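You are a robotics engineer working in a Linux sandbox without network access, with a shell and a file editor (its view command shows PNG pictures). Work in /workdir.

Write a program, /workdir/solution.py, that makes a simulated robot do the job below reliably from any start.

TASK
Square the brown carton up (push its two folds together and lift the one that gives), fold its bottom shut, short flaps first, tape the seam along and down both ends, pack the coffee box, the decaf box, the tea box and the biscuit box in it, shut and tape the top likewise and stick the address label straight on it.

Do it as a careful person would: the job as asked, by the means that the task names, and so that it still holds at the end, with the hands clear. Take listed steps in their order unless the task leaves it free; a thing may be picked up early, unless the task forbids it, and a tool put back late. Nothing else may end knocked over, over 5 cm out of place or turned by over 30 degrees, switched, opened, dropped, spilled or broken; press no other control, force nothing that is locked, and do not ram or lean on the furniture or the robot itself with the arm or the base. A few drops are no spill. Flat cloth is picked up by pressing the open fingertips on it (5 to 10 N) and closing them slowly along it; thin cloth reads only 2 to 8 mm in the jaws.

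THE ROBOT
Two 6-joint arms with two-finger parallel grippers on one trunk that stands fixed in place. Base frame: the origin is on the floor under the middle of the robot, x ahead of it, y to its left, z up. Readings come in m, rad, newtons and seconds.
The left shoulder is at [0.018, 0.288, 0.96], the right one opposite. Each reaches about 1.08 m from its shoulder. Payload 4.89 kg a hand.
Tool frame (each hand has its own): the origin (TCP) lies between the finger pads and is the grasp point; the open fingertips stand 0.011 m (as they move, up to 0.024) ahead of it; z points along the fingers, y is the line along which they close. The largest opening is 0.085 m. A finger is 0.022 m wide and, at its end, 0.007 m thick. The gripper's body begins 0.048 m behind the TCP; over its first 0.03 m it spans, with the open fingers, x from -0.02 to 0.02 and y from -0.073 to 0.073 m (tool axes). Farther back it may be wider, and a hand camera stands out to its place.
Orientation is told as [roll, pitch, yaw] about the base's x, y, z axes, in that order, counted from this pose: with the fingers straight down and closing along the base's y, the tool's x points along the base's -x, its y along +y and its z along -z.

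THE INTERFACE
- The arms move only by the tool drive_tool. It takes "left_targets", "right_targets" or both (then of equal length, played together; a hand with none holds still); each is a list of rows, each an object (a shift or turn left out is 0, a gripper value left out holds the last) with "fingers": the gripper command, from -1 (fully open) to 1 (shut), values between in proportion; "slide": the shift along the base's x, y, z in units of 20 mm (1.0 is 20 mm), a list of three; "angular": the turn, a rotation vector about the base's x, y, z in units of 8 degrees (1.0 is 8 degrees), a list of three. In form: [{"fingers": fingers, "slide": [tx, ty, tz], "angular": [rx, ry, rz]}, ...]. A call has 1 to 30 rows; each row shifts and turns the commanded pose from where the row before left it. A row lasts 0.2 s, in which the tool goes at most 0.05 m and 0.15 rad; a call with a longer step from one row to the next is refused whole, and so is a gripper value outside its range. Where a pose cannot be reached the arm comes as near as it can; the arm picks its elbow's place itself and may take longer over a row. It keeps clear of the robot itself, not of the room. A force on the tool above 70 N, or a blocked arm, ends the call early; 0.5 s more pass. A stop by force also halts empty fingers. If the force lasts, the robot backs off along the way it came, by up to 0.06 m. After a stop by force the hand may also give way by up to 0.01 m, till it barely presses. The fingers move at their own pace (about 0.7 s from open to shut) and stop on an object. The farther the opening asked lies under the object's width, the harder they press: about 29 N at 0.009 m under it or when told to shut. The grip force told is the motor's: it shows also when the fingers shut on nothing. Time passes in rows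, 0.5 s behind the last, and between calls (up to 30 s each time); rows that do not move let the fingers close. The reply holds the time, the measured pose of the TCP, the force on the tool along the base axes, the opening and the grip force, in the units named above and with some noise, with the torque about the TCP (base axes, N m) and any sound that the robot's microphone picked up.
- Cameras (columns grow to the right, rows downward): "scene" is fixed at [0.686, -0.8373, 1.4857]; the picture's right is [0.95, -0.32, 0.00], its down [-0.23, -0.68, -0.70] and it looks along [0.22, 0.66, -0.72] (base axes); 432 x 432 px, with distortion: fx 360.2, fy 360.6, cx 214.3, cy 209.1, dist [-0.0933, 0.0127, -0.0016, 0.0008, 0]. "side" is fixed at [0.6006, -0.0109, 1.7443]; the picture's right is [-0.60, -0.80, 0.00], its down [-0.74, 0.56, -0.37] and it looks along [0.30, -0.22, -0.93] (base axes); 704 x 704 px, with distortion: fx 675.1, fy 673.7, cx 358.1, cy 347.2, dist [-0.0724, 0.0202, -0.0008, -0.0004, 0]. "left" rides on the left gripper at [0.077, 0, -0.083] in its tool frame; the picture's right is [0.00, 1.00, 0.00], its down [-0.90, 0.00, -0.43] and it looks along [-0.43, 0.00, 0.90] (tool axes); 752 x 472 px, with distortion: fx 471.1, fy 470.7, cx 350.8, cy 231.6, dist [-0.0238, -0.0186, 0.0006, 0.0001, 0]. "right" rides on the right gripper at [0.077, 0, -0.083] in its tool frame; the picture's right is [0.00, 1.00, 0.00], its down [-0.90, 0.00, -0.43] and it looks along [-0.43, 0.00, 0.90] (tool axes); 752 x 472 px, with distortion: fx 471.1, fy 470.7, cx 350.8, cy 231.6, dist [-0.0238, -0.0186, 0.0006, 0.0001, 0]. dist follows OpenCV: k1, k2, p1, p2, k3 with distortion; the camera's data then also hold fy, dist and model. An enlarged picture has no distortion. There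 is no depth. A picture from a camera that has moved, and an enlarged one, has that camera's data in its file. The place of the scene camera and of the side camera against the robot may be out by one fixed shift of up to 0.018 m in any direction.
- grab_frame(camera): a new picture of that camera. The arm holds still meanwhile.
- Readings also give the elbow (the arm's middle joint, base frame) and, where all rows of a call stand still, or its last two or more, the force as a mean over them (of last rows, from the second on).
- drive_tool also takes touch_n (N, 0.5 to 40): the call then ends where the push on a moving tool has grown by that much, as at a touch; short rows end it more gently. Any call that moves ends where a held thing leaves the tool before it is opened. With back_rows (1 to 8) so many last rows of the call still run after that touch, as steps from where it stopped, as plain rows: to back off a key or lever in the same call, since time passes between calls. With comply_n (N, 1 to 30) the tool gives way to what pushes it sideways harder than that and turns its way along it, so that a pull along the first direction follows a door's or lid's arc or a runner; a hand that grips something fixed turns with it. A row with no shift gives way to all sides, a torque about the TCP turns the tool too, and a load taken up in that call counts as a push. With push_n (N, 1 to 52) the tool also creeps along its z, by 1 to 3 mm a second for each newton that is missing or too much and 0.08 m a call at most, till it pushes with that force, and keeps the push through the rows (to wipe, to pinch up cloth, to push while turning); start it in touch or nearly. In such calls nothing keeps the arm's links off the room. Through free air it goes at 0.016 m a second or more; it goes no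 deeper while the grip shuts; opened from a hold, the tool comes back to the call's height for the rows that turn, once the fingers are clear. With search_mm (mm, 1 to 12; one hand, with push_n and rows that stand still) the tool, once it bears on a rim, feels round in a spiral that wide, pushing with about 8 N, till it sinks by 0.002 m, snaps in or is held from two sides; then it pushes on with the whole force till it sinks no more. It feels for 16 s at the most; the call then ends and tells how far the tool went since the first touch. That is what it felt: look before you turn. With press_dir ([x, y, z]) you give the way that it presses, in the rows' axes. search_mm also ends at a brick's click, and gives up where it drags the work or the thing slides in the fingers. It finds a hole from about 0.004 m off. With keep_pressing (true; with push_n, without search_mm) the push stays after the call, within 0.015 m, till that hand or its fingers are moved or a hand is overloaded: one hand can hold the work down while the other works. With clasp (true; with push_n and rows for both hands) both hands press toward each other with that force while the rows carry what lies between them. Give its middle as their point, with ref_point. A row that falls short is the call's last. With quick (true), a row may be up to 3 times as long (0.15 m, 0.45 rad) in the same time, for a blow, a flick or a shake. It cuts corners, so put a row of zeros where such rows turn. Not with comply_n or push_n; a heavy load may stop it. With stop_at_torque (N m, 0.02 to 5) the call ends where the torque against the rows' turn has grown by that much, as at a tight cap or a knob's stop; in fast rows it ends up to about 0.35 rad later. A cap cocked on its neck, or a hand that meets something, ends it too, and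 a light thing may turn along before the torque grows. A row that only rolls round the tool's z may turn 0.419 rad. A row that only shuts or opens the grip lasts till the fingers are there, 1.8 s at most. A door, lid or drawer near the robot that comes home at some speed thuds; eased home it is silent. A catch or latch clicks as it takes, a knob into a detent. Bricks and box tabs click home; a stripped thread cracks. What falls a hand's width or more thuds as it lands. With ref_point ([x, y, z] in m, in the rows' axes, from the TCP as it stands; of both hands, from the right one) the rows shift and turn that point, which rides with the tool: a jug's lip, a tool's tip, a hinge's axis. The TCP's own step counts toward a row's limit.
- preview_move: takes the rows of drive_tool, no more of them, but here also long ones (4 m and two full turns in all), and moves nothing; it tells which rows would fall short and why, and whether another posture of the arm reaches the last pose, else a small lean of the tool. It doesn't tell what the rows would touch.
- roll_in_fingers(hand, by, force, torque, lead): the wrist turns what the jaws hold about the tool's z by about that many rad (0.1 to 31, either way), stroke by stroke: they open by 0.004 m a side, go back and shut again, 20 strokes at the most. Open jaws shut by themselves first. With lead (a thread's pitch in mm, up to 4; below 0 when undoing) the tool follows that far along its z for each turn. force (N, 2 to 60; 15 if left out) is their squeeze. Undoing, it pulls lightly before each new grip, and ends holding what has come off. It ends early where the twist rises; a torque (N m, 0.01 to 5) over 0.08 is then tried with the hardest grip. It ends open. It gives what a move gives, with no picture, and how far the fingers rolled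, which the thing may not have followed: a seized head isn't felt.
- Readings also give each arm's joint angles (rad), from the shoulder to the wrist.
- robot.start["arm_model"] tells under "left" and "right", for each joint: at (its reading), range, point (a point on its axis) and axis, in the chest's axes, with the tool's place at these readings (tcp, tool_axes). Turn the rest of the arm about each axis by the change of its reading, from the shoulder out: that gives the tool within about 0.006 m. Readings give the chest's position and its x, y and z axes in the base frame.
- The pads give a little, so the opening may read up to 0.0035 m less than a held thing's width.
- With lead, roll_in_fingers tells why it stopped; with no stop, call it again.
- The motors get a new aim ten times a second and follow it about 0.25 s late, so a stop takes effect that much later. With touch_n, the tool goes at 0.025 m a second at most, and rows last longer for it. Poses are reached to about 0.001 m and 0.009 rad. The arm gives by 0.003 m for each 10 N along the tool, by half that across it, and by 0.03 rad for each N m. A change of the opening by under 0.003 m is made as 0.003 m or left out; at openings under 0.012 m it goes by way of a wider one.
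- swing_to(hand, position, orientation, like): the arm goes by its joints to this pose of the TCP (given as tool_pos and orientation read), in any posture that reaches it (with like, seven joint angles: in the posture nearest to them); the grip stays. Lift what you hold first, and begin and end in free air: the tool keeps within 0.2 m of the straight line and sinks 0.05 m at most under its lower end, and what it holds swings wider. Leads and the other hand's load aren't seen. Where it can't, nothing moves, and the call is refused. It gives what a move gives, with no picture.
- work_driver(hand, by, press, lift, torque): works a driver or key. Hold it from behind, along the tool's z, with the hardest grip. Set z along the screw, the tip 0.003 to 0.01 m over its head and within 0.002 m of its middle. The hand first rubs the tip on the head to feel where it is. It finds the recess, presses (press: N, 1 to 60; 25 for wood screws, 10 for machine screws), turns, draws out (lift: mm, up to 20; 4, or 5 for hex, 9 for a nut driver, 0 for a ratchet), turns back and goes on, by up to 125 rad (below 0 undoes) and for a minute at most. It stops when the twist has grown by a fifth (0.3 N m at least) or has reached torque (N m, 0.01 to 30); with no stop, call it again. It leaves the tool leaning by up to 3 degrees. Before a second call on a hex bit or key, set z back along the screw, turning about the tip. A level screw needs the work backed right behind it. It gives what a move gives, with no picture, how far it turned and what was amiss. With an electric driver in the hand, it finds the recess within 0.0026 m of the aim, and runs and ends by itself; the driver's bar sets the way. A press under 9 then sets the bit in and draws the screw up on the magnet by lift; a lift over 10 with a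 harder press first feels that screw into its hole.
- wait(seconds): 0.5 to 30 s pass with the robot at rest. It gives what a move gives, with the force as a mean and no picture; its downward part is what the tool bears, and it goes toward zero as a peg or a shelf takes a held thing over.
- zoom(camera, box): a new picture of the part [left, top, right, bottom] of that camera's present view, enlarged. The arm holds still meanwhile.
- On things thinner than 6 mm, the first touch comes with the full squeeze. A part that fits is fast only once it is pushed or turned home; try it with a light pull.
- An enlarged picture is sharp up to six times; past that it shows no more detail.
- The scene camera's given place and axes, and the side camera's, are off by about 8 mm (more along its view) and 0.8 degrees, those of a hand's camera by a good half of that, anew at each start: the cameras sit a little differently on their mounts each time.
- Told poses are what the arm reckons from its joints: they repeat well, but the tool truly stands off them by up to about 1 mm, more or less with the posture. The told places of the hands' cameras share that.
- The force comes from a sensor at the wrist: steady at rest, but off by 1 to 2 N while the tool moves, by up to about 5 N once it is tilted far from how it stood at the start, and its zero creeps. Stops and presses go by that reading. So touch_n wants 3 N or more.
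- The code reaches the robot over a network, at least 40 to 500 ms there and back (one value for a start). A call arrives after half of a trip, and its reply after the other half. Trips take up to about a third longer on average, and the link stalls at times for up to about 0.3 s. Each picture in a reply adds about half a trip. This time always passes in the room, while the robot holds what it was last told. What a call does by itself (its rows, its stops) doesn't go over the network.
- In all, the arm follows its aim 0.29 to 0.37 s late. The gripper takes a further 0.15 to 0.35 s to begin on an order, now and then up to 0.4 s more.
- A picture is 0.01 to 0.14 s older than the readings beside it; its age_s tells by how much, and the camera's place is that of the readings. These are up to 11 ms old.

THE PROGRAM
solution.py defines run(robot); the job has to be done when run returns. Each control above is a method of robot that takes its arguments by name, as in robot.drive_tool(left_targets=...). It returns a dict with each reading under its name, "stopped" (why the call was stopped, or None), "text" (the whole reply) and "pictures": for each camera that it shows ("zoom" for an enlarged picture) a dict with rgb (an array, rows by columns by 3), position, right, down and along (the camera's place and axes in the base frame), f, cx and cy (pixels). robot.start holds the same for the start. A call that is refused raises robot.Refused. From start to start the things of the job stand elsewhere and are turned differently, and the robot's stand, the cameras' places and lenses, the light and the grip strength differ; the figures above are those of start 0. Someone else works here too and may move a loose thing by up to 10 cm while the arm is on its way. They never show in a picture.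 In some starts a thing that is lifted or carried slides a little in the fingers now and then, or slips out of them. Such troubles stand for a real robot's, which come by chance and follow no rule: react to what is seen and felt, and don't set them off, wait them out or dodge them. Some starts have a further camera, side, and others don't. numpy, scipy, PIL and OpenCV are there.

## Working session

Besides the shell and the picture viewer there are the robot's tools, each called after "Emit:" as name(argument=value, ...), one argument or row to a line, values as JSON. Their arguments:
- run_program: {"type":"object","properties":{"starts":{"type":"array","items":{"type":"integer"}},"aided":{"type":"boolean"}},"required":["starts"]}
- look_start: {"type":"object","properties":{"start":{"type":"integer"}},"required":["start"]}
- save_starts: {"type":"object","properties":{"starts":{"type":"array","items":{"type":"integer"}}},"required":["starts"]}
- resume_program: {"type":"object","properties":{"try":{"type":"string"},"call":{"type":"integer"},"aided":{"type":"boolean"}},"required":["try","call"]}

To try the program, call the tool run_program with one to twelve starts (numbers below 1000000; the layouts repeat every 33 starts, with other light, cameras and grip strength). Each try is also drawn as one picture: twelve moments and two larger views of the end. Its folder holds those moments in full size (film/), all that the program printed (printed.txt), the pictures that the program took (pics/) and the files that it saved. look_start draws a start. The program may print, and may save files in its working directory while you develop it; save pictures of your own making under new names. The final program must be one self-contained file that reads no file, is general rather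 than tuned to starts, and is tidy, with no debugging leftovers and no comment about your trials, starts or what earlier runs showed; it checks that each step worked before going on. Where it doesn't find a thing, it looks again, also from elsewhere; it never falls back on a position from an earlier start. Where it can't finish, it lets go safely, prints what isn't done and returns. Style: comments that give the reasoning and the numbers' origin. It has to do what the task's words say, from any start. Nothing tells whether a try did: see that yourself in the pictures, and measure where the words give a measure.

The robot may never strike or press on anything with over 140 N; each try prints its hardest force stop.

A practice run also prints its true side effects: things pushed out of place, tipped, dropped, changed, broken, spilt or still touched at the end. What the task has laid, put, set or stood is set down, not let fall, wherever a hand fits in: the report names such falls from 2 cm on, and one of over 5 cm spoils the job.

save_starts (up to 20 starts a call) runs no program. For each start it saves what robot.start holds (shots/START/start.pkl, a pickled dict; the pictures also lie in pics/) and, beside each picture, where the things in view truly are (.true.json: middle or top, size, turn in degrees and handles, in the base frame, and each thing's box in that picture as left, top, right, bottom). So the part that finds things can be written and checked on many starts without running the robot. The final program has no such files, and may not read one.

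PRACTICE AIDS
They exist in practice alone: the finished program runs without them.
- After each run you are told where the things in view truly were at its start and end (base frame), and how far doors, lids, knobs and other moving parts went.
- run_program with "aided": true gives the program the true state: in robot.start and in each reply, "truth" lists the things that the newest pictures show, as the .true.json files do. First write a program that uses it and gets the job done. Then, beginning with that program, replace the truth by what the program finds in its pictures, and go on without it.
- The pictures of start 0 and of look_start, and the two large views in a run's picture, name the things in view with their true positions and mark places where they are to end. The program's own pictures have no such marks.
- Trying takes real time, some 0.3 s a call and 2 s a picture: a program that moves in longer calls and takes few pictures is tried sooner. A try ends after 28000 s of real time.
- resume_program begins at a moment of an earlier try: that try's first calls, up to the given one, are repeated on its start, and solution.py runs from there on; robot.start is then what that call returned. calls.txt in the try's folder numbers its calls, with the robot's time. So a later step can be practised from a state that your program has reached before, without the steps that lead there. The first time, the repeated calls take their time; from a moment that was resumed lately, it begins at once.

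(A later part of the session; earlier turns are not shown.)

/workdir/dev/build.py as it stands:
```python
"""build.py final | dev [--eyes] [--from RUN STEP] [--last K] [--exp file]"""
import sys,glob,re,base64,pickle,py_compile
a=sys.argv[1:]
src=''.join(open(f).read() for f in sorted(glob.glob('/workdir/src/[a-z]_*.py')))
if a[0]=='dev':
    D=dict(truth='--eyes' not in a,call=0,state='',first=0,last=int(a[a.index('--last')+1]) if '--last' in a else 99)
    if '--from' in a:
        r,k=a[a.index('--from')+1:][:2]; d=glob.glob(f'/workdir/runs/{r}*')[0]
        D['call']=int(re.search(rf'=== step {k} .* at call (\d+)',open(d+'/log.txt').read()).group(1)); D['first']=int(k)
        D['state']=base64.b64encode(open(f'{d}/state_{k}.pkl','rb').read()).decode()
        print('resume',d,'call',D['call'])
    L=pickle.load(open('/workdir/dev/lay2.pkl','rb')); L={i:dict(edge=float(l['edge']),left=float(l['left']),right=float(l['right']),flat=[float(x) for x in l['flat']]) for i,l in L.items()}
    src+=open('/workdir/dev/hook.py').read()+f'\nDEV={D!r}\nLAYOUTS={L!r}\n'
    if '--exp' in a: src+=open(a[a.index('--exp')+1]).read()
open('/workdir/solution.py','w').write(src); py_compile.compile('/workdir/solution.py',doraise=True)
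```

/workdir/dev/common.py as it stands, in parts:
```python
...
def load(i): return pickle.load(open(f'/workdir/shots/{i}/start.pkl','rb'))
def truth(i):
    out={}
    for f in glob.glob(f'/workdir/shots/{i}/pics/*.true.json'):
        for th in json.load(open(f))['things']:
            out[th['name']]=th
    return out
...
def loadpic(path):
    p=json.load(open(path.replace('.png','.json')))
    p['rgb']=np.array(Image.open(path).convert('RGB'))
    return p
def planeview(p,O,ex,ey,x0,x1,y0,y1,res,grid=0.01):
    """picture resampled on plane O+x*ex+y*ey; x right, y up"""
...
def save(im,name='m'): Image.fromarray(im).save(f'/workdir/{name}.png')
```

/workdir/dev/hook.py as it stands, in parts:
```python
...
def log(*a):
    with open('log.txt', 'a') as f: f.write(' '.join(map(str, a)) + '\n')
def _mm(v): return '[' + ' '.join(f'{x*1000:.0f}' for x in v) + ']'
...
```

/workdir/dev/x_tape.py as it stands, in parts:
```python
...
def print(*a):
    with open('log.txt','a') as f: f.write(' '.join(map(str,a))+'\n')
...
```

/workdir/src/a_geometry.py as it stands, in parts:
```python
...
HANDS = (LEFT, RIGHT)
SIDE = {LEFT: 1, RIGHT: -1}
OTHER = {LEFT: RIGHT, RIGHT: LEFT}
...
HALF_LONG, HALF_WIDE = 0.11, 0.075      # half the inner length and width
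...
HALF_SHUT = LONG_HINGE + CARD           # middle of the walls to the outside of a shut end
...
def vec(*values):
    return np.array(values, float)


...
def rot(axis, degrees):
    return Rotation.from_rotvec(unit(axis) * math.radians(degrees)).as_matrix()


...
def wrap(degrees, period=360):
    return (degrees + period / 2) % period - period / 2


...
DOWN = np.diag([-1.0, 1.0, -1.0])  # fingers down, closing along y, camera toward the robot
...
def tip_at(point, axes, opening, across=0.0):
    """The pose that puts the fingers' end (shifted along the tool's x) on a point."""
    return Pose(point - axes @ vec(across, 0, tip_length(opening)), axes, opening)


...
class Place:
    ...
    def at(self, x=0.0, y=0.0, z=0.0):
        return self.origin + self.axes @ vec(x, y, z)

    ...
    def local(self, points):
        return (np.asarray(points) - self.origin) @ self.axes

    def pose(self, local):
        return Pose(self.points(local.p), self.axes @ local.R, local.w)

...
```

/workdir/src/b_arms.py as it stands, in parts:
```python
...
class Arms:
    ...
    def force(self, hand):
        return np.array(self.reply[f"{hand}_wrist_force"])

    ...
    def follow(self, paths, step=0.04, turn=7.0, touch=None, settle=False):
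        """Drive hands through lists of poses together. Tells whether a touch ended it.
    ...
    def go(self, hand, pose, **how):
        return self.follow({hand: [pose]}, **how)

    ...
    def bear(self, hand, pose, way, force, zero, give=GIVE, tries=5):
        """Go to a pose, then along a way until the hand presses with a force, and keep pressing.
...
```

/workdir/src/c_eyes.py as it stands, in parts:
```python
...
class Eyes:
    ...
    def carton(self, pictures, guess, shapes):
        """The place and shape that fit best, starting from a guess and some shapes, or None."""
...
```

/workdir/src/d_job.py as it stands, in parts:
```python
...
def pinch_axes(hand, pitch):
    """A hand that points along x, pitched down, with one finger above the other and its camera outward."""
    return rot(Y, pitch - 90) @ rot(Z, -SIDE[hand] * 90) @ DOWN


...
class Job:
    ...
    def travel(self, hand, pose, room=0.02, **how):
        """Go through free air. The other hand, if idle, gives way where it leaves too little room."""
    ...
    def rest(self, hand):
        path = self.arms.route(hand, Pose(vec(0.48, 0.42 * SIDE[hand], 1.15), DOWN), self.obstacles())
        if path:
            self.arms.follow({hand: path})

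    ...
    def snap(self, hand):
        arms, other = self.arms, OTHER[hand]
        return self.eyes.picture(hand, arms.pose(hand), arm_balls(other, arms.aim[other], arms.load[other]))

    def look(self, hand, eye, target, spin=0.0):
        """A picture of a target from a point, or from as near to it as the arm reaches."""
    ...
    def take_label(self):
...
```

View /workdir/m.png

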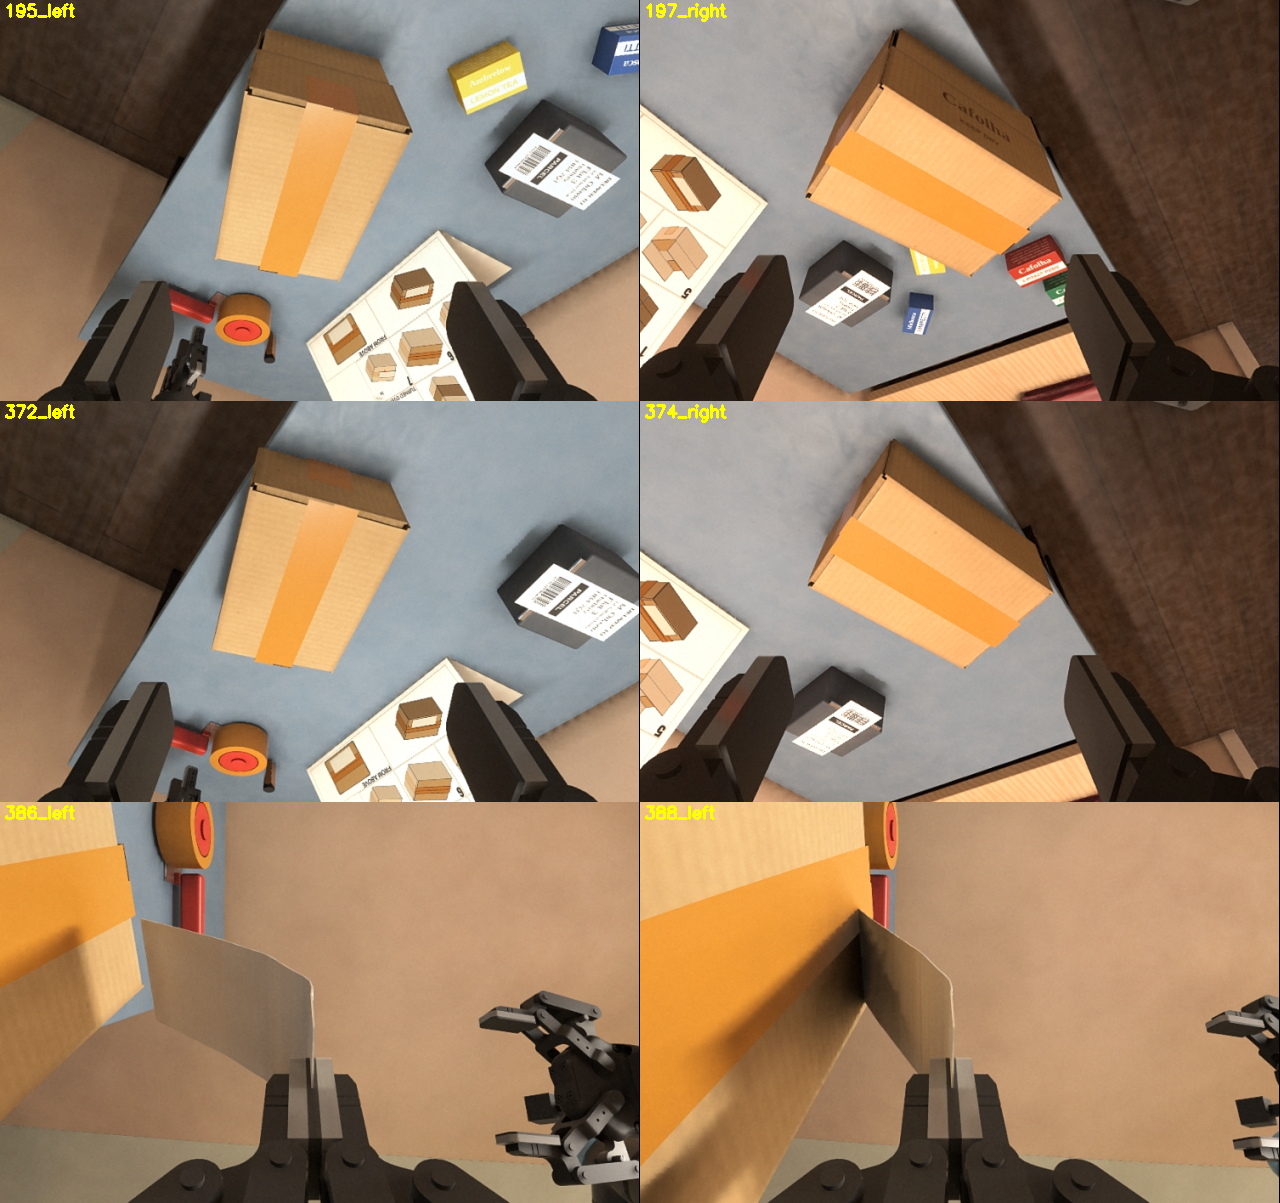

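```bash
cd /workdir && cat dev/vis.py dev/common.py | head -90; python3 - <<'E'
import sys,json,numpy as np,cv2,pickle
sys.path.insert(0,'dev')
from scipy.spatial.transform import Rotation as R
C=np.array([0.680,-0.173,0.849]); A=R.from_euler('z',18,degrees=True).as_matrix()
def ray(n,px):
    d=json.load(open(f'runs/039_start4/pics/{n}.json'))
    K=np.array([[d['f'],0,d['cx']],[0,d['fy'],d['cy']],[0,0,1]])
    u=cv2.undistortPoints(np.array([[px]],float),K,np.array(d['dist']))[0,0]
    return (np.array(d['position'])-C)@A,(np.c_[d['right'],d['down'],d['along']]@[*u,1])@A
s=752/640
for n,ox,pts in (('386_left',0,[(141,918,-1),(157,1020,1),(307,975,-1),(312,990,-1),(235,943,-1)]),('388_left',640,[(860,910,-1),(863,998,1),(948,972,-1),(903,938,-1)])):
    for x,y,side in pts:
        o,r=ray(n,((x-ox)*s,(y-802)*s))
        xx=-0.0385-side*0.031; t=(xx-o[0])/r[0]; t2=-o[2]/r[2]
        print(n,(x,y),'on edge plane',(o+t*r).round(3),'on top',(o+t2*r).round(3))
E
```

```text
"""Offline use of the program's vision on a run's pictures."""
import sys,glob,types,time; sys.path.insert(0,'/workdir/dev')
import common, pickle
src=''.join(open(f).read() for f in sorted(glob.glob('/workdir/src/[a-z]_*.py')))
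exec(compile(src+open('/workdir/dev/hook.py').read(),'src','exec'))
def pics_of(r,eyes=None):
    d=common.run(r); T=pickle.load(open(d+'/truths.pkl','rb')); files=[f for f in sorted(glob.glob(d+'/pics/*.png')) if not f.split('/')[-1].startswith('000')]
    out={}
    for (n,t),f in zip(T.items(),files):
        if t['cam'] not in HANDS: continue
        try: st=pickle.loads(t['job'])
        except Exception:
            class U(pickle.Unpickler):
                def find_class(s,m,nm): return (lambda *a:a) and type('S',(),{'__new__':lambda c,*a:a}) if nm=='Shape' else super().find_class(m,nm)
            import io; st=U(io.BytesIO(t['job'])).load()
        A=st['arms']; h=OTHER[t['cam']]; balls=arm_balls(h,A['aim'][h],A['load'][h])
        mount=st['eyes']['mounts'][t['cam']] if 'mounts' in st['eyes'] else np.zeros(6)
        p=Picture(t['cam'],common.loadpic(f),mount,A['aim'][t['cam']],balls); p.truth=t['truth']; p.where=t['where']; p.st=st; p.n=n; out[n]=p
    return out
def overlay(p,parts,col=(255,0,255),im=None):
    im=p.rgb.copy() if im is None else im
    c,_=cv2.findContours(p.outline(parts),cv2.RETR_LIST,cv2.CHAIN_APPROX_NONE); cv2.drawContours(im,c,-1,col,1); return im
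def grey(e): return np.repeat(((e+1)*127).astype(np.uint8)[...,None],3,2)
def tile(ims,cols,w):
    ims=[cv2.resize(i,(w,int(w*ims[0].shape[0]/ims[0].shape[1])),interpolation=cv2.INTER_AREA) for i in ims]; ims+=[ims[0]*0]*(-len(ims)%cols)
    common.save(np.vstack([np.hstack(ims[k:k+cols]) for k in range(0,len(ims),cols)]))
def err(p,t,period=180): return 'None' if p is None else '?' if t is None else '%.1f,%.1f,%.1f'%(*(p.origin-t.origin)[:2]*1000,wrap(p.yaw-t.yaw,period))
import pickle, json, numpy as np, cv2, glob, os
from PIL import Image
def load(i): return pickle.load(open(f'/workdir/shots/{i}/start.pkl','rb'))
def truth(i):
    out={}
    for f in glob.glob(f'/workdir/shots/{i}/pics/*.true.json'):
        for th in json.load(open(f))['things']:
            out[th['name']]=th
    return out
def K(p): return np.array([[p['f'],0,p['cx']],[0,p.get('fy',p['f']),p['cy']],[0,0,1.]])
def Rm(p): return np.array([p['right'],p['down'],p['along']],float)
def proj(p,P):
    P=np.asarray(P,float); sh=P.shape[:-1]
    c=(P.reshape(-1,3)-np.asarray(p['position']))@Rm(p).T
    x=c[:,0]/c[:,2]; y=c[:,1]/c[:,2]
    if 'dist' in p:
        k1,k2,p1,p2,k3=p['dist']; r2=x*x+y*y
        g=1+k1*r2+k2*r2**2+k3*r2**3
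        x,y=x*g+2*p1*x*y+p2*(r2+2*x*x), y*g+p1*(r2+2*y*y)+2*p2*x*y
    return np.stack([p['f']*x+p['cx'],p.get('fy',p['f'])*y+p['cy']],-1).reshape(sh+(2,))
def ray(p,uv):
    uv=np.asarray(uv,float).reshape(-1,1,2)
    n=cv2.undistortPoints(uv,K(p),np.asarray(p.get('dist',np.zeros(5)),float)).reshape(-1,2)
    d=np.c_[n,np.ones(len(n))]@Rm(p)
    return d/np.linalg.norm(d,axis=1,keepdims=True)
def onz(p,uv,z):
    d=ray(p,uv); o=np.asarray(p['position'])
    return o+d*((z-o[2])/d[:,2:3])
def topview(p,z,x0,x1,y0,y1,res):
    xs=np.arange(x1,x0,-res); ys=np.arange(y1,y0,-res)
    X,Y=np.meshgrid(xs,ys,indexing='ij')
    uv=proj(p,np.stack([X,Y,np.full_like(X,z)],-1)).astype(np.float32)
    return cv2.remap(p['rgb'],uv[...,0],uv[...,1],cv2.INTER_LINEAR)
def loadpic(path):
    p=json.load(open(path.replace('.png','.json')))
    p['rgb']=np.array(Image.open(path).convert('RGB'))
    return p
def planeview(p,O,ex,ey,x0,x1,y0,y1,res,grid=0.01):
    """picture resampled on plane O+x*ex+y*ey; x right, y up"""
    xs=np.arange(x0,x1,res); ys=np.arange(y1,y0,-res)
    Xg,Yg=np.meshgrid(xs,ys)
    P=np.asarray(O)+Xg[...,None]*np.asarray(ex)+Yg[...,None]*np.asarray(ey)
    uv=proj(p,P).astype(np.float32)
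    im=cv2.remap(p['rgb'],uv[...,0],uv[...,1],cv2.INTER_CUBIC)
    if grid:
        o=im.copy()
        for x in np.arange(np.ceil(x0/grid)*grid,x1,grid):
            u=int(round((x-x0)/res)); cv2.line(o,(u,0),(u,im.shape[0]),(0,255,255),1)
            cv2.putText(im,f'{x*1000:.0f}',(u+2,12),0,0.38,(255,255,0),1)
        for y in np.arange(np.ceil(y0/grid)*grid,y1,grid):
            v=int(round((y1-y)/res)); cv2.line(o,(0,v),(im.shape[1],v),(0,255,255),1)
            cv2.putText(im,f'{y*1000:.0f}',(2,v-2),0,0.38,(255,255,0),1)
        im=cv2.addWeighted(im,0.75,o,0.25,0)
    return im
def run(n): return glob.glob(f'/workdir/runs/{n}*')[0]
def save(im,name='m'): Image.fromarray(im).save(f'/workdir/{name}.png')
386_left (141, 918) on edge plane [-0.008 -0.034  0.045] on top [-0.03  -0.123  0.   ]
386_left (157, 1020) on edge plane [-0.07  -0.044  0.039] on top [-0.113 -0.122  0.   ]
386_left (307, 975) on edge plane [-0.008  0.035  0.131] on top [-0.801 -1.963  0.   ]
386_left (312, 990) on edge plane [-0.008  0.046  0.133] on top [-1.147 -2.538  0.   ]
386_left (235, 943) on edge plane [-0.008  0.003  0.101] on top [-0.13  -0.389  0.   ]
388_left (860, 910) on edge plane [-0.008 -0.056  0.008] on top [-0.014 -0.084  0.   ]
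388_left (863, 998) on edge plane [-0.07  -0.077 -0.001] on top [-0.068 -0.075  0.   ]
388_left (948, 972) on edge plane [-0.008  0.031  0.061] on top [-0.383 -0.937  0.   ]
388_left (903, 938) on edge plane [-0.008 -0.006  0.04 ] on top [-0.073 -0.226  0.   ]
```

```bash
cd /workdir && cat > dev/e_label.py <<'E'
def experiment(job, spy):
    self = job; arms, top = self.arms, 2 * HALF_SHUT
    for hand in HANDS:
        s = SIDE[hand]
        self.look(hand, self.carton.at(-0.05, s * 0.3, top + 0.16), self.carton.at(0, s * 0.08, top + 0.02), self.carton.yaw - s * 78)
    hand = self.take_label()
    other, side, middle = OTHER[hand], SIDE[hand], -HALF_WIDE / 2
    def holding(y, z, pitch, opening=0.0, x=0):
        return self.carton.pose(tip_at(vec(middle + x, side * y, top + z), rot(Z, -side * 90) @ pinch_axes(hand, pitch), opening))
    def rubbing(y, z):
        return self.carton.pose(tip_at(vec(middle, side * y, top + z), rot(X, side * 12) @ rot(Y, -8) @ rot(Z, side * 90) @ DOWN, 0.024))
    def peek():
        self.look(other, self.carton.at(-0.12, -side * 0.12, top + 0.25), self.carton.at(0.0, side * 0.02, top), self.carton.yaw + side * 45)
        t = spy.truth.get('address label'); log('   label', t and (_mm(self.carton.local(t['centre'])), wrap(t['yaw'] - self.carton.yaw, 180), t.get('size')))
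    self.travel(hand, holding(0.045, 0.13, 5), room=0.15, step=0.02)
    arms.pressing[hand] = arms.aim[hand]
    peek()
    arms.follow({hand: [holding(0.045, 0.06, 5)]}, step=0.006, turn=4); arms.pressing[hand] = arms.aim[hand]
    peek()
    arms.follow({hand: [holding(0.045, 0.06, 5, x=0.008)]}, step=0.004, turn=4); arms.pressing[hand] = arms.aim[hand]
    peek()
    arms.follow({hand: [holding(0.045, 0.06, 5), holding(0.055, 0.03, 20), holding(0.058, 0.014, 32)]}, step=0.005, turn=4); arms.pressing[hand] = arms.aim[hand]
    peek()
    self.travel(other, rubbing(0.005, 0.05))
    zero = arms.force(other)
    arms.go(other, rubbing(0.005, 0.006), step=0.01)
    deep = -0.003 - arms.bear(other, rubbing(0.005, -0.003), -Z, 8, zero)
    arms.follow({other: [rubbing(-0.07, deep), rubbing(-0.07, 0.02), rubbing(0.012, 0.02), rubbing(0.012, deep)]}, step=0.008)
    arms.pressing[other] = arms.aim[other]
    arms.go(hand, holding(0.058, 0.014, 32, 0.013))
    self.snap(hand)
    arms.follow({hand: [holding(0.1, 0.014, 32, 0.013)]}, step=0.004)
    self.snap(hand)
    arms.follow({hand: [holding(0.15, 0.06, 32, 0.013)]}, step=0.015)
    arms.follow({other: [rubbing(0.07, deep), rubbing(0.07, 0.05)]}, step=0.008)
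    self.rest(hand)
    peek()
    self.rest(other)
E
python3 dev/build.py dev --from 039 9 --exp dev/e_label.py
```

```text
resume /workdir/runs/039_start4 call 324
```

Emit:
resume_program(
  try="039_start4",
  call=324,
  aided=true,
)

```text
start 4: the program ran to its end; ended at 967 s after 37 calls; force stops 0; side effects: none; picture: runs/040_start4/film.png
truly, at the start (base frame, m): brown carton middle [0.76, -0.219, 0.742], turned -75.0 degrees; coffee box middle [0.688, -0.051, 0.761], turned -176.0 degrees; brown carton inside top [0.716, -0.231, 0.818], turned -75.0 degrees; decaf box middle [0.692, 0.048, 0.761], turned -159.0 degrees; tea box middle [0.833, 0.017, 0.76], turned 64.0 degrees; biscuit box middle [0.955, 0.156, 0.759], turned -136.0 degrees; address label middle [0.987, -0.008, 0.815], turned -80.0 degrees; brown carton back bottom flap middle [0.713, -0.387, 0.751], turned to 0.0 degrees (shut 90.0, open 0.0); brown carton front bottom flap middle [0.674, -0.242, 0.742], turned to 0.0 degrees (shut 90.0, open 0.0); brown carton left bottom flap middle [0.668, -0.208, 0.748], turned to 0.0 degrees (shut 90.0, open 0.0); brown carton back wall middle [0.799, -0.364, 0.751], turned to 178.0 degrees (shut 90.0, open 0.0); brown carton left wall middle [0.75, -0.185, 0.748], turned to 2.0 degrees (shut 90.0, open 0.0); brown carton back top flap middle [0.885, -0.34, 0.751], turned to 0.0 degrees (shut 90.0, open 0.0); brown carton front top flap middle [0.845, -0.196, 0.742], turned to 0.0 degrees (shut 90.0, open 0.0); brown carton left top flap middle [0.832, -0.163, 0.748], turned to 0.0 degrees (shut 90.0, open 0.0); red tape gun middle [0.797, -0.607, 0.769], turned -2.0 degrees
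truly, at the end (base frame, m): brown carton middle [0.741, -0.105, 0.792], turned -77.0 degrees; coffee box middle [0.653, -0.071, 0.768], turned -77.0 degrees; brown carton inside top [0.666, -0.122, 0.748], turned -77.0 degrees; decaf box middle [0.678, -0.171, 0.768], turned 103.0 degrees; tea box middle [0.655, -0.071, 0.809], turned 103.0 degrees; biscuit box middle [0.677, -0.172, 0.808], turned 103.0 degrees; address label middle [0.628, -0.132, 0.845], turned -166.0 degrees; brown carton right top flap middle [0.683, -0.195, 0.839], turned to 89.9 degrees (shut 90.0, open 0.0); brown carton back top flap middle [0.629, -0.134, 0.843], turned to 90.2 degrees (shut 90.0, open 0.0)
truly, parts that move: brown carton back bottom flap turns from 90 (shut) to 0 (open) degrees: 0 at the start, -0.4 to 90.3 on the way, 90 at the end; brown carton front bottom flap turns from 90 (shut) to 0 (open) degrees: 0 at the start, 0 to 90.3 on the way, 90 at the end; brown carton left bottom flap turns from 90 (shut) to 0 (open) degrees: 0 at the start, 0 to 132.4 on the way, 89.7 at the end; brown carton back wall turns from 90 (shut) to 0 (open) degrees: 178 at the start, 86.5 to 178 on the way, 91 at the end; brown carton left wall turns from 90 (shut) to 0 (open) degrees: 2 at the start, 2 to 93.5 on the way, 89 at the end; brown carton back top flap turns from 90 (shut) to 0 (open) degrees: 0 at the start, -0.2 to 90.3 on the way, 90.2 at the end; brown carton front top flap turns from 90 (shut) to 0 (open) degrees: 0 at the start, -0.1 to 90.3 on the way, 90.2 at the end; brown carton left top flap turns from 90 (shut) to 0 (open) degrees: 0 at the start, 0 to 90 on the way, 89.9 at the end
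```

```bash
cd /workdir && W=150 dev/l 50; python3 dev/mont.py 040 3 500
```

```text
/workdir/runs/040_start4/
[325] t891 look>travel:825 L[594 3 981]e[-0 1 0]F[-1 -0 2]w85.1
[326] PIC left experiment>look:849
[327] t895 look>travel:825 R[718 -364 981]e[0 0 0]F[0 -2 2]w85.1
[328] PIC right experiment>look:849
[329] t899 look>travel:825 L[869 -5 987]e[0 1 1]F[-1 0 1]w85.1
[330] PIC left take_label>look:849
   find label (0.985 -0.008 9.8) err -2,0,-0.2 [1.35 0.85]
[331] t904 take_label>travel:825 L[868 -28 861]e[-0 0 1]F[-2 2 2]w30.0
[332] t907 experiment>take_label:1435 L[908 -20 830]e[-0 1 -0]F[-4 1 2]w30.0
[333] t908 take_label>grip:333 L[911 -19 838]e[3 2 8]F[6 1 13]w1.1
[334] t912 experiment>take_label:1437 L[888 -23 960]e[0 1 0]F[-2 2 1]w0.3
[335] t918 experiment>travel:825 L[622 -118 982]e[-0 1 0]F[-3 -2 3]w0.3
[336] t921 look>travel:825 L[623 -118 981]e[0 1 0]F[-3 -2 3]w0.3 R[641 -241 1032]e[-0 -0 0]F[0 -2 1]w85.1
[337] PIC right peek>look:849
   label ('[-40 8 190]', -0.625, [0.062, 0.16, 0.0])
[338] t924 experiment:1590 L[623 -118 912]e[0 1 1]F[-3 -2 4]w0.3
[339] t925 look>travel:825 L[623 -118 912]e[0 1 1]F[-3 -2 4]w0.3 R[641 -241 1032]e[0 -0 0]F[0 -2 1]w85.1
[340] PIC right peek>look:849
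   label ('[-40 -7 138]', -0.625, [0.062, 0.16, 0.0])
[341] t927 experiment:1592 L[630 -116 912]e[-0 1 1]F[-3 -2 4]w0.3
[342] t928 look>travel:825 L[630 -115 912]e[0 1 1]F[-4 -2 4]w0.3 R[641 -241 1032]e[0 -0 0]F[0 -2 1]w85.1
[343] PIC right peek>look:849
   label ('[-32 -7 138]', -0.625, [0.062, 0.16, 0.0])
[344] t931 experiment:1594 L[620 -110 876]e[0 1 0]F[-1 -1 3]w0.3
[345] t932 look>travel:825 L[620 -109 876]e[-0 1 0]F[-1 -0 3]w0.3 R[641 -241 1032]e[0 -0 0]F[0 -2 1]w85.1
[346] PIC right peek>look:849
   label ('[-40 -3 119]', -0.625, [0.062, 0.16, 0.0])
[347] t934 experiment>travel:825 L[620 -109 876]e[-0 1 0]F[-1 -1 3]w0.3 R[641 -185 922]e[-1 0 -0]F[0 -2 2]w24.4
[348] t936 experiment:1598 L[620 -109 876]e[-0 1 0]F[-1 -0 3]w0.3 R[642 -186 878]e[0 -0 0]F[0 -1 1]w24.4
[349] t938 experiment>bear:350 L[620 -110 876]e[0 0 -0]F[-0 -2 2]w0.3 R[642 -186 872]e[0 -0 3]F[-1 -1 8]w24.9
[350] t940 experiment>bear:350 L[620 -110 876]e[0 0 -0]F[-0 -2 2]w0.3 R[642 -186 872]e[0 -0 3]F[-2 -1 11]w24.9
[351] t946 experiment:1600 L[620 -110 876]e[0 1 0]F[-1 -1 2]w0.3 R[639 -178 872]e[-0 1 4]F[-1 -2 10]w24.9
[352] t947 experiment:1602 L[619 -109 876]e[-0 1 0]F[-1 -2 2]w12.9 R[639 -178 872]e[-0 1 4]F[-1 -1 10]w24.9
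[353] PIC left experiment:1603
[354] t950 experiment:1604 L[606 -69 876]e[0 1 1]F[-1 -2 2]w12.9 R[639 -178 872]e[-0 1 4]F[-1 -2 10]w24.9
[355] PIC left experiment:1605
[356] t952 experiment:1606 L[590 -22 922]e[-0 1 -0]F[-2 -1 2]w12.9 R[639 -178 872]e[-0 1 4]F[-1 -2 10]w24.9
[357] t956 experiment:1607 R[620 -123 922]e[-0 1 0]F[1 -1 0]w24.4
[358] t962 experiment>rest:830 L[480 421 1151]e[0 1 1]F[-1 -0 1]w12.9
[359] t964 look>travel:825 R[640 -240 1032]e[-1 1 0]F[0 -1 1]w85.1
[360] PIC right peek>look:849
   label ('[-36 55 105]', -4.625, [0.062, 0.16, 0.0])
[361] t967 experiment>rest:830 R[480 -419 1150]e[0 1 -0]F[0 -1 0]w85.1
/workdir/runs/040_start4 11
```

View /workdir/m.png

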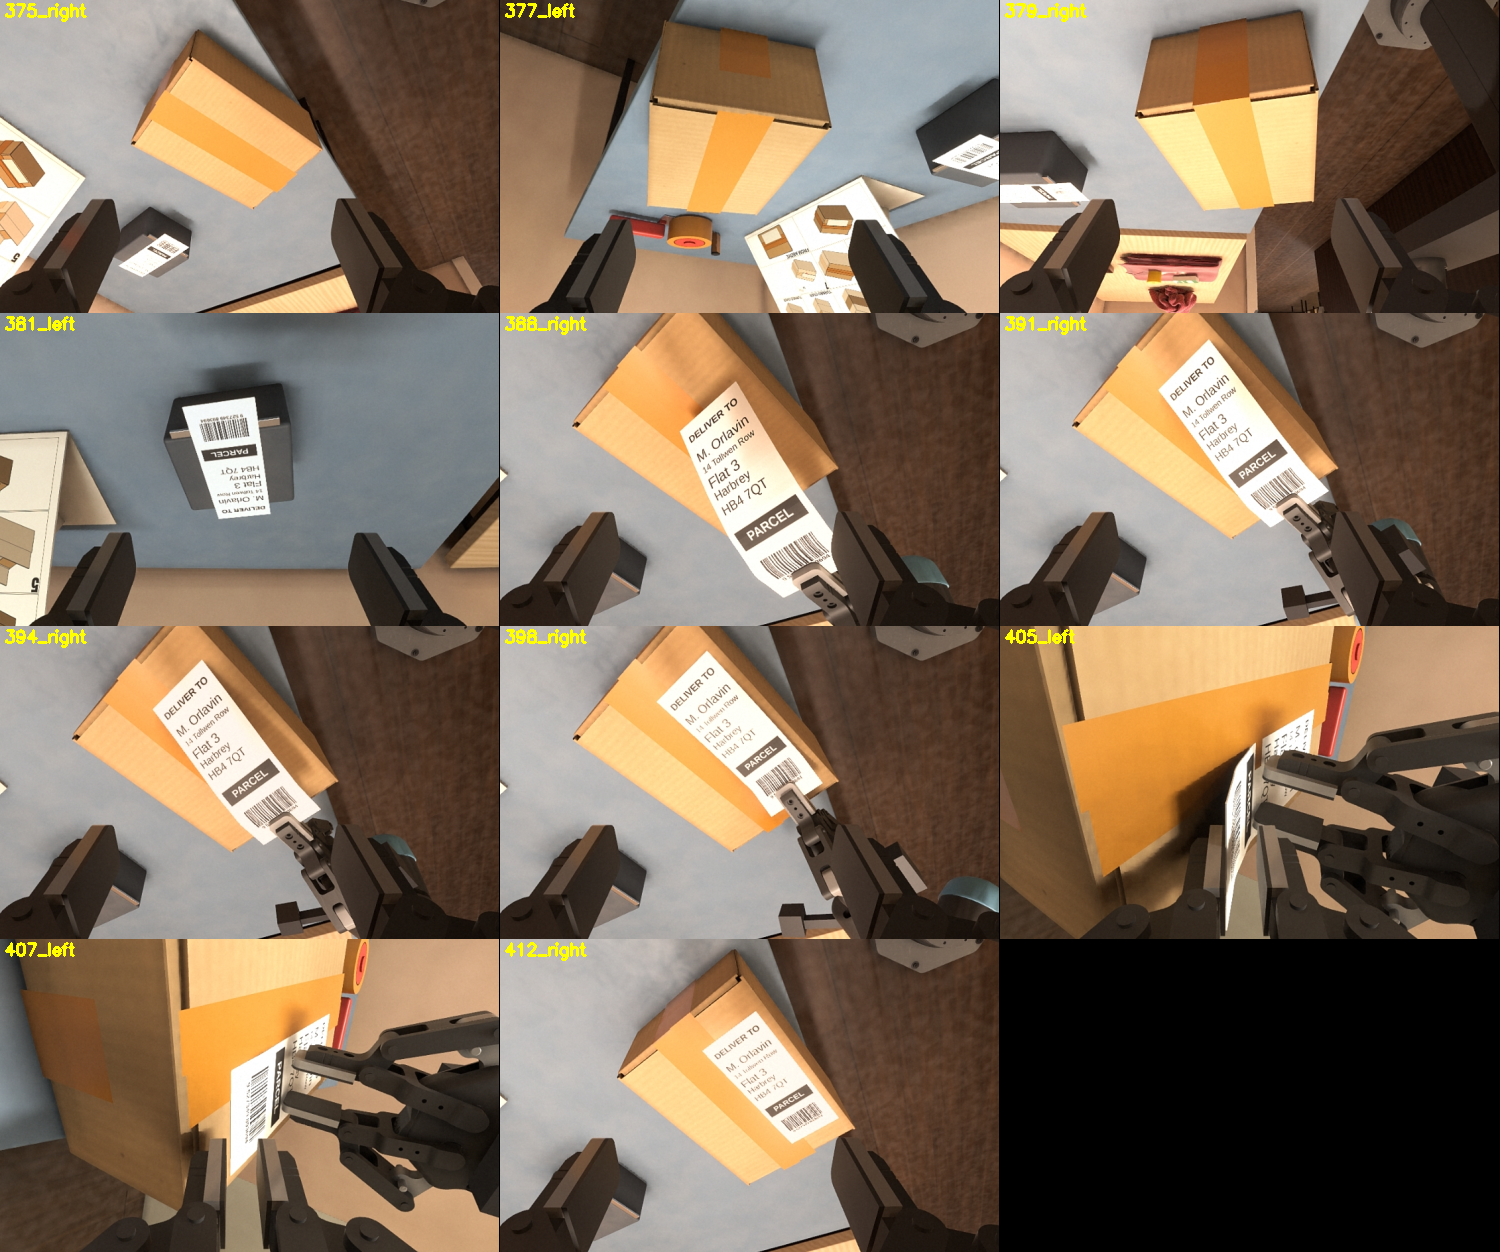

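```bash
cd /workdir && python3 - <<'E'
import sys; sys.path.insert(0,'dev')
from common import *
from scipy.spatial.transform import Rotation as R
def wall(f,C,yaw,s,top):
    p=loadpic(f); A=R.from_euler('z',yaw,degrees=True).as_matrix()
    return planeview(p,np.array(C)+A@[0,s*0.1135,0],A@[-s,0,0],[0,0,1],-0.09,0.09,top-0.12,top+0.01,0.0004,0.02)
ims=[wall('runs/040_start4/pics/377_left.png',(0.680,-0.173,0.74),18,1,0.109),wall('runs/040_start4/pics/379_right.png',(0.680,-0.173,0.74),18,-1,0.109),
 wall('runs/039_start4/pics/195_left.png',(0.684,-0.176,0.74),21,1,0.1805)]
save(np.hstack(ims))
E
```

```text
(no output)
```

View /workdir/m.png

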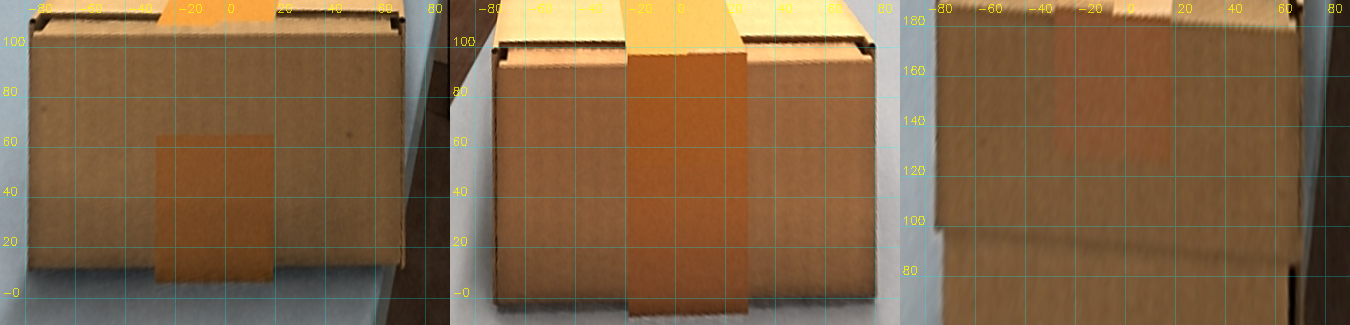

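```bash
cd /workdir
cat dev/fake.py
```

```text
"""Kinematics-only stand-in: runs the whole job on the 33 layouts, checks reach and arm gaps."""
import sys,glob,pickle,traceback,time; sys.path.insert(0,'/workdir/dev')
import common
src=''.join(open(f).read() for f in sorted(glob.glob('/workdir/src/[a-d]_*.py')))
exec(compile(src,'src','exec'))
LAY=pickle.load(open('/workdir/dev/lay2.pkl','rb'))
class FakeEyes:
    def __init__(s,robot): s.job=None; s.height=0.74
    def picture(s,*a): return None
    def bench(s,p): return Block(Place((s.L['edge'],0,0.74),0),(0,s.L['right'],-0.04),(0.8,s.L['left'],0))
    def find(s,name,p,area): return area.place if area.high[0]<0.5 else Place((*s.L[name][:2],0.74),s.L[name][2])
    def carton(s,p,guess,shapes): return guess,shapes[0]
    def __getattr__(s,n): return lambda *a,**k: True
class FakeArms(Arms):
    def __init__(s,robot):
        super().__init__(robot); s.worst={}; s.stage=''; s.calls=0; s.rows=0; s.w={}
    def pose(s,h): return s.aim[h] if hasattr(s,'aim') else super().pose(h)
    def force(s,h): return np.zeros(3)
    def opening(s,h):
        if not hasattr(s,'aim'): return OPEN
        w=s.aim[h].w
        return 0.022 if w==0 else w+0.003
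    def note(s,k,v):
        if v<s.worst.get(k,(9,))[0]: s.worst[k]=(v,[f.name for f in traceback.extract_stack() if f.filename=='src' and f.name not in('follow','go','travel','shift','both','drive','above','look')][-1])
    def _send(s,batch,touch):
        s.calls+=1; s.rows+=len(batch)
        for row in batch:
            s.aim.update(row); B={h:arm_balls(h,s.aim[h],s.load[h]) for h in HANDS}
            for h in row:
                k=posture(h,row[h]); s.note('slack',k.slack); s.note('joint',min((k.q-JOINT_LOW).min(),(JOINT_HIGH-k.q).min()))
                if s.job.bench:
                    n=len(hand_balls(row[h].w))+(0 if s.load[h] is None else len(s.load[h]))
                    s.note('arm-obst',min(b.gap(B[h][:-n]) for b in s.job.obstacles()))
                    o=[centred_block(s.job.label,0.1,0.11,LABEL_HEIGHT)]+(gun_blocks(s.job.gun)[1:] if s.job.gun else [])
                    s.note('hand-fixed',min(b.gap(B[h][-n:]) for b in o))
            s.note('arms',ball_gap(B[LEFT],B[RIGHT]))
    def feel(s,hand,expected,way,within=0.012,force=4):
        s.go(hand,moved(expected,-way*within),step=0.02); s.go(hand,expected); return 0.0
    def bear(s,hand,pose,way,force,zero,give=GIVE,tries=5):
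        s.go(hand,moved(pose,-way*force*GIVE*0.7)); s.pressing[hand]=s.aim[hand]; return 0.0
class Rb: pass
Eyes=FakeEyes; Arms=FakeArms
def one(i):
    r=Rb(); r.start=common.load(i); t=time.time()
    job=Job(r); job.eyes.L=LAY[i]; job.arms.job=job; moves=[]
    for f in ('move_box','drag_box','slide_aside'):
        def wrapf(f,g=getattr(job,f)): return lambda *a:(moves.append(f[0]+(a[0][0] if a else '')),g(*a))[1]
        setattr(job,f,wrapf(f))
    msg='ok'
    try:
        for name,step in job.steps(): step()
    except Trouble as e: msg=f'{name}: {e} '+'>'.join(f.name for f in traceback.extract_tb(e.__traceback__)[1:])
    w=job.arms.worst
    return f"{i} e={LAY[i]['edge']:.2f} y0={job.spot.origin[1] if job.spot else 0:.2f} {','.join(moves)} n={job.arms.calls} {time.time()-t:.0f}s "+' '.join(f"{k}={v[0]*1000:.0f}@{v[1][:12]}" for k,v in w.items() if v[0]<dict(slack=0.003,joint=-0.01,arms=0.02).get(k,0.003))+' | '+msg
if __name__=='__main__':
    from multiprocessing import Pool
    ids=[int(a) for a in sys.argv[1:]] or range(33)
    with Pool(2) as p:
        for o in p.imap(one,ids): print(o,flush=True)
```

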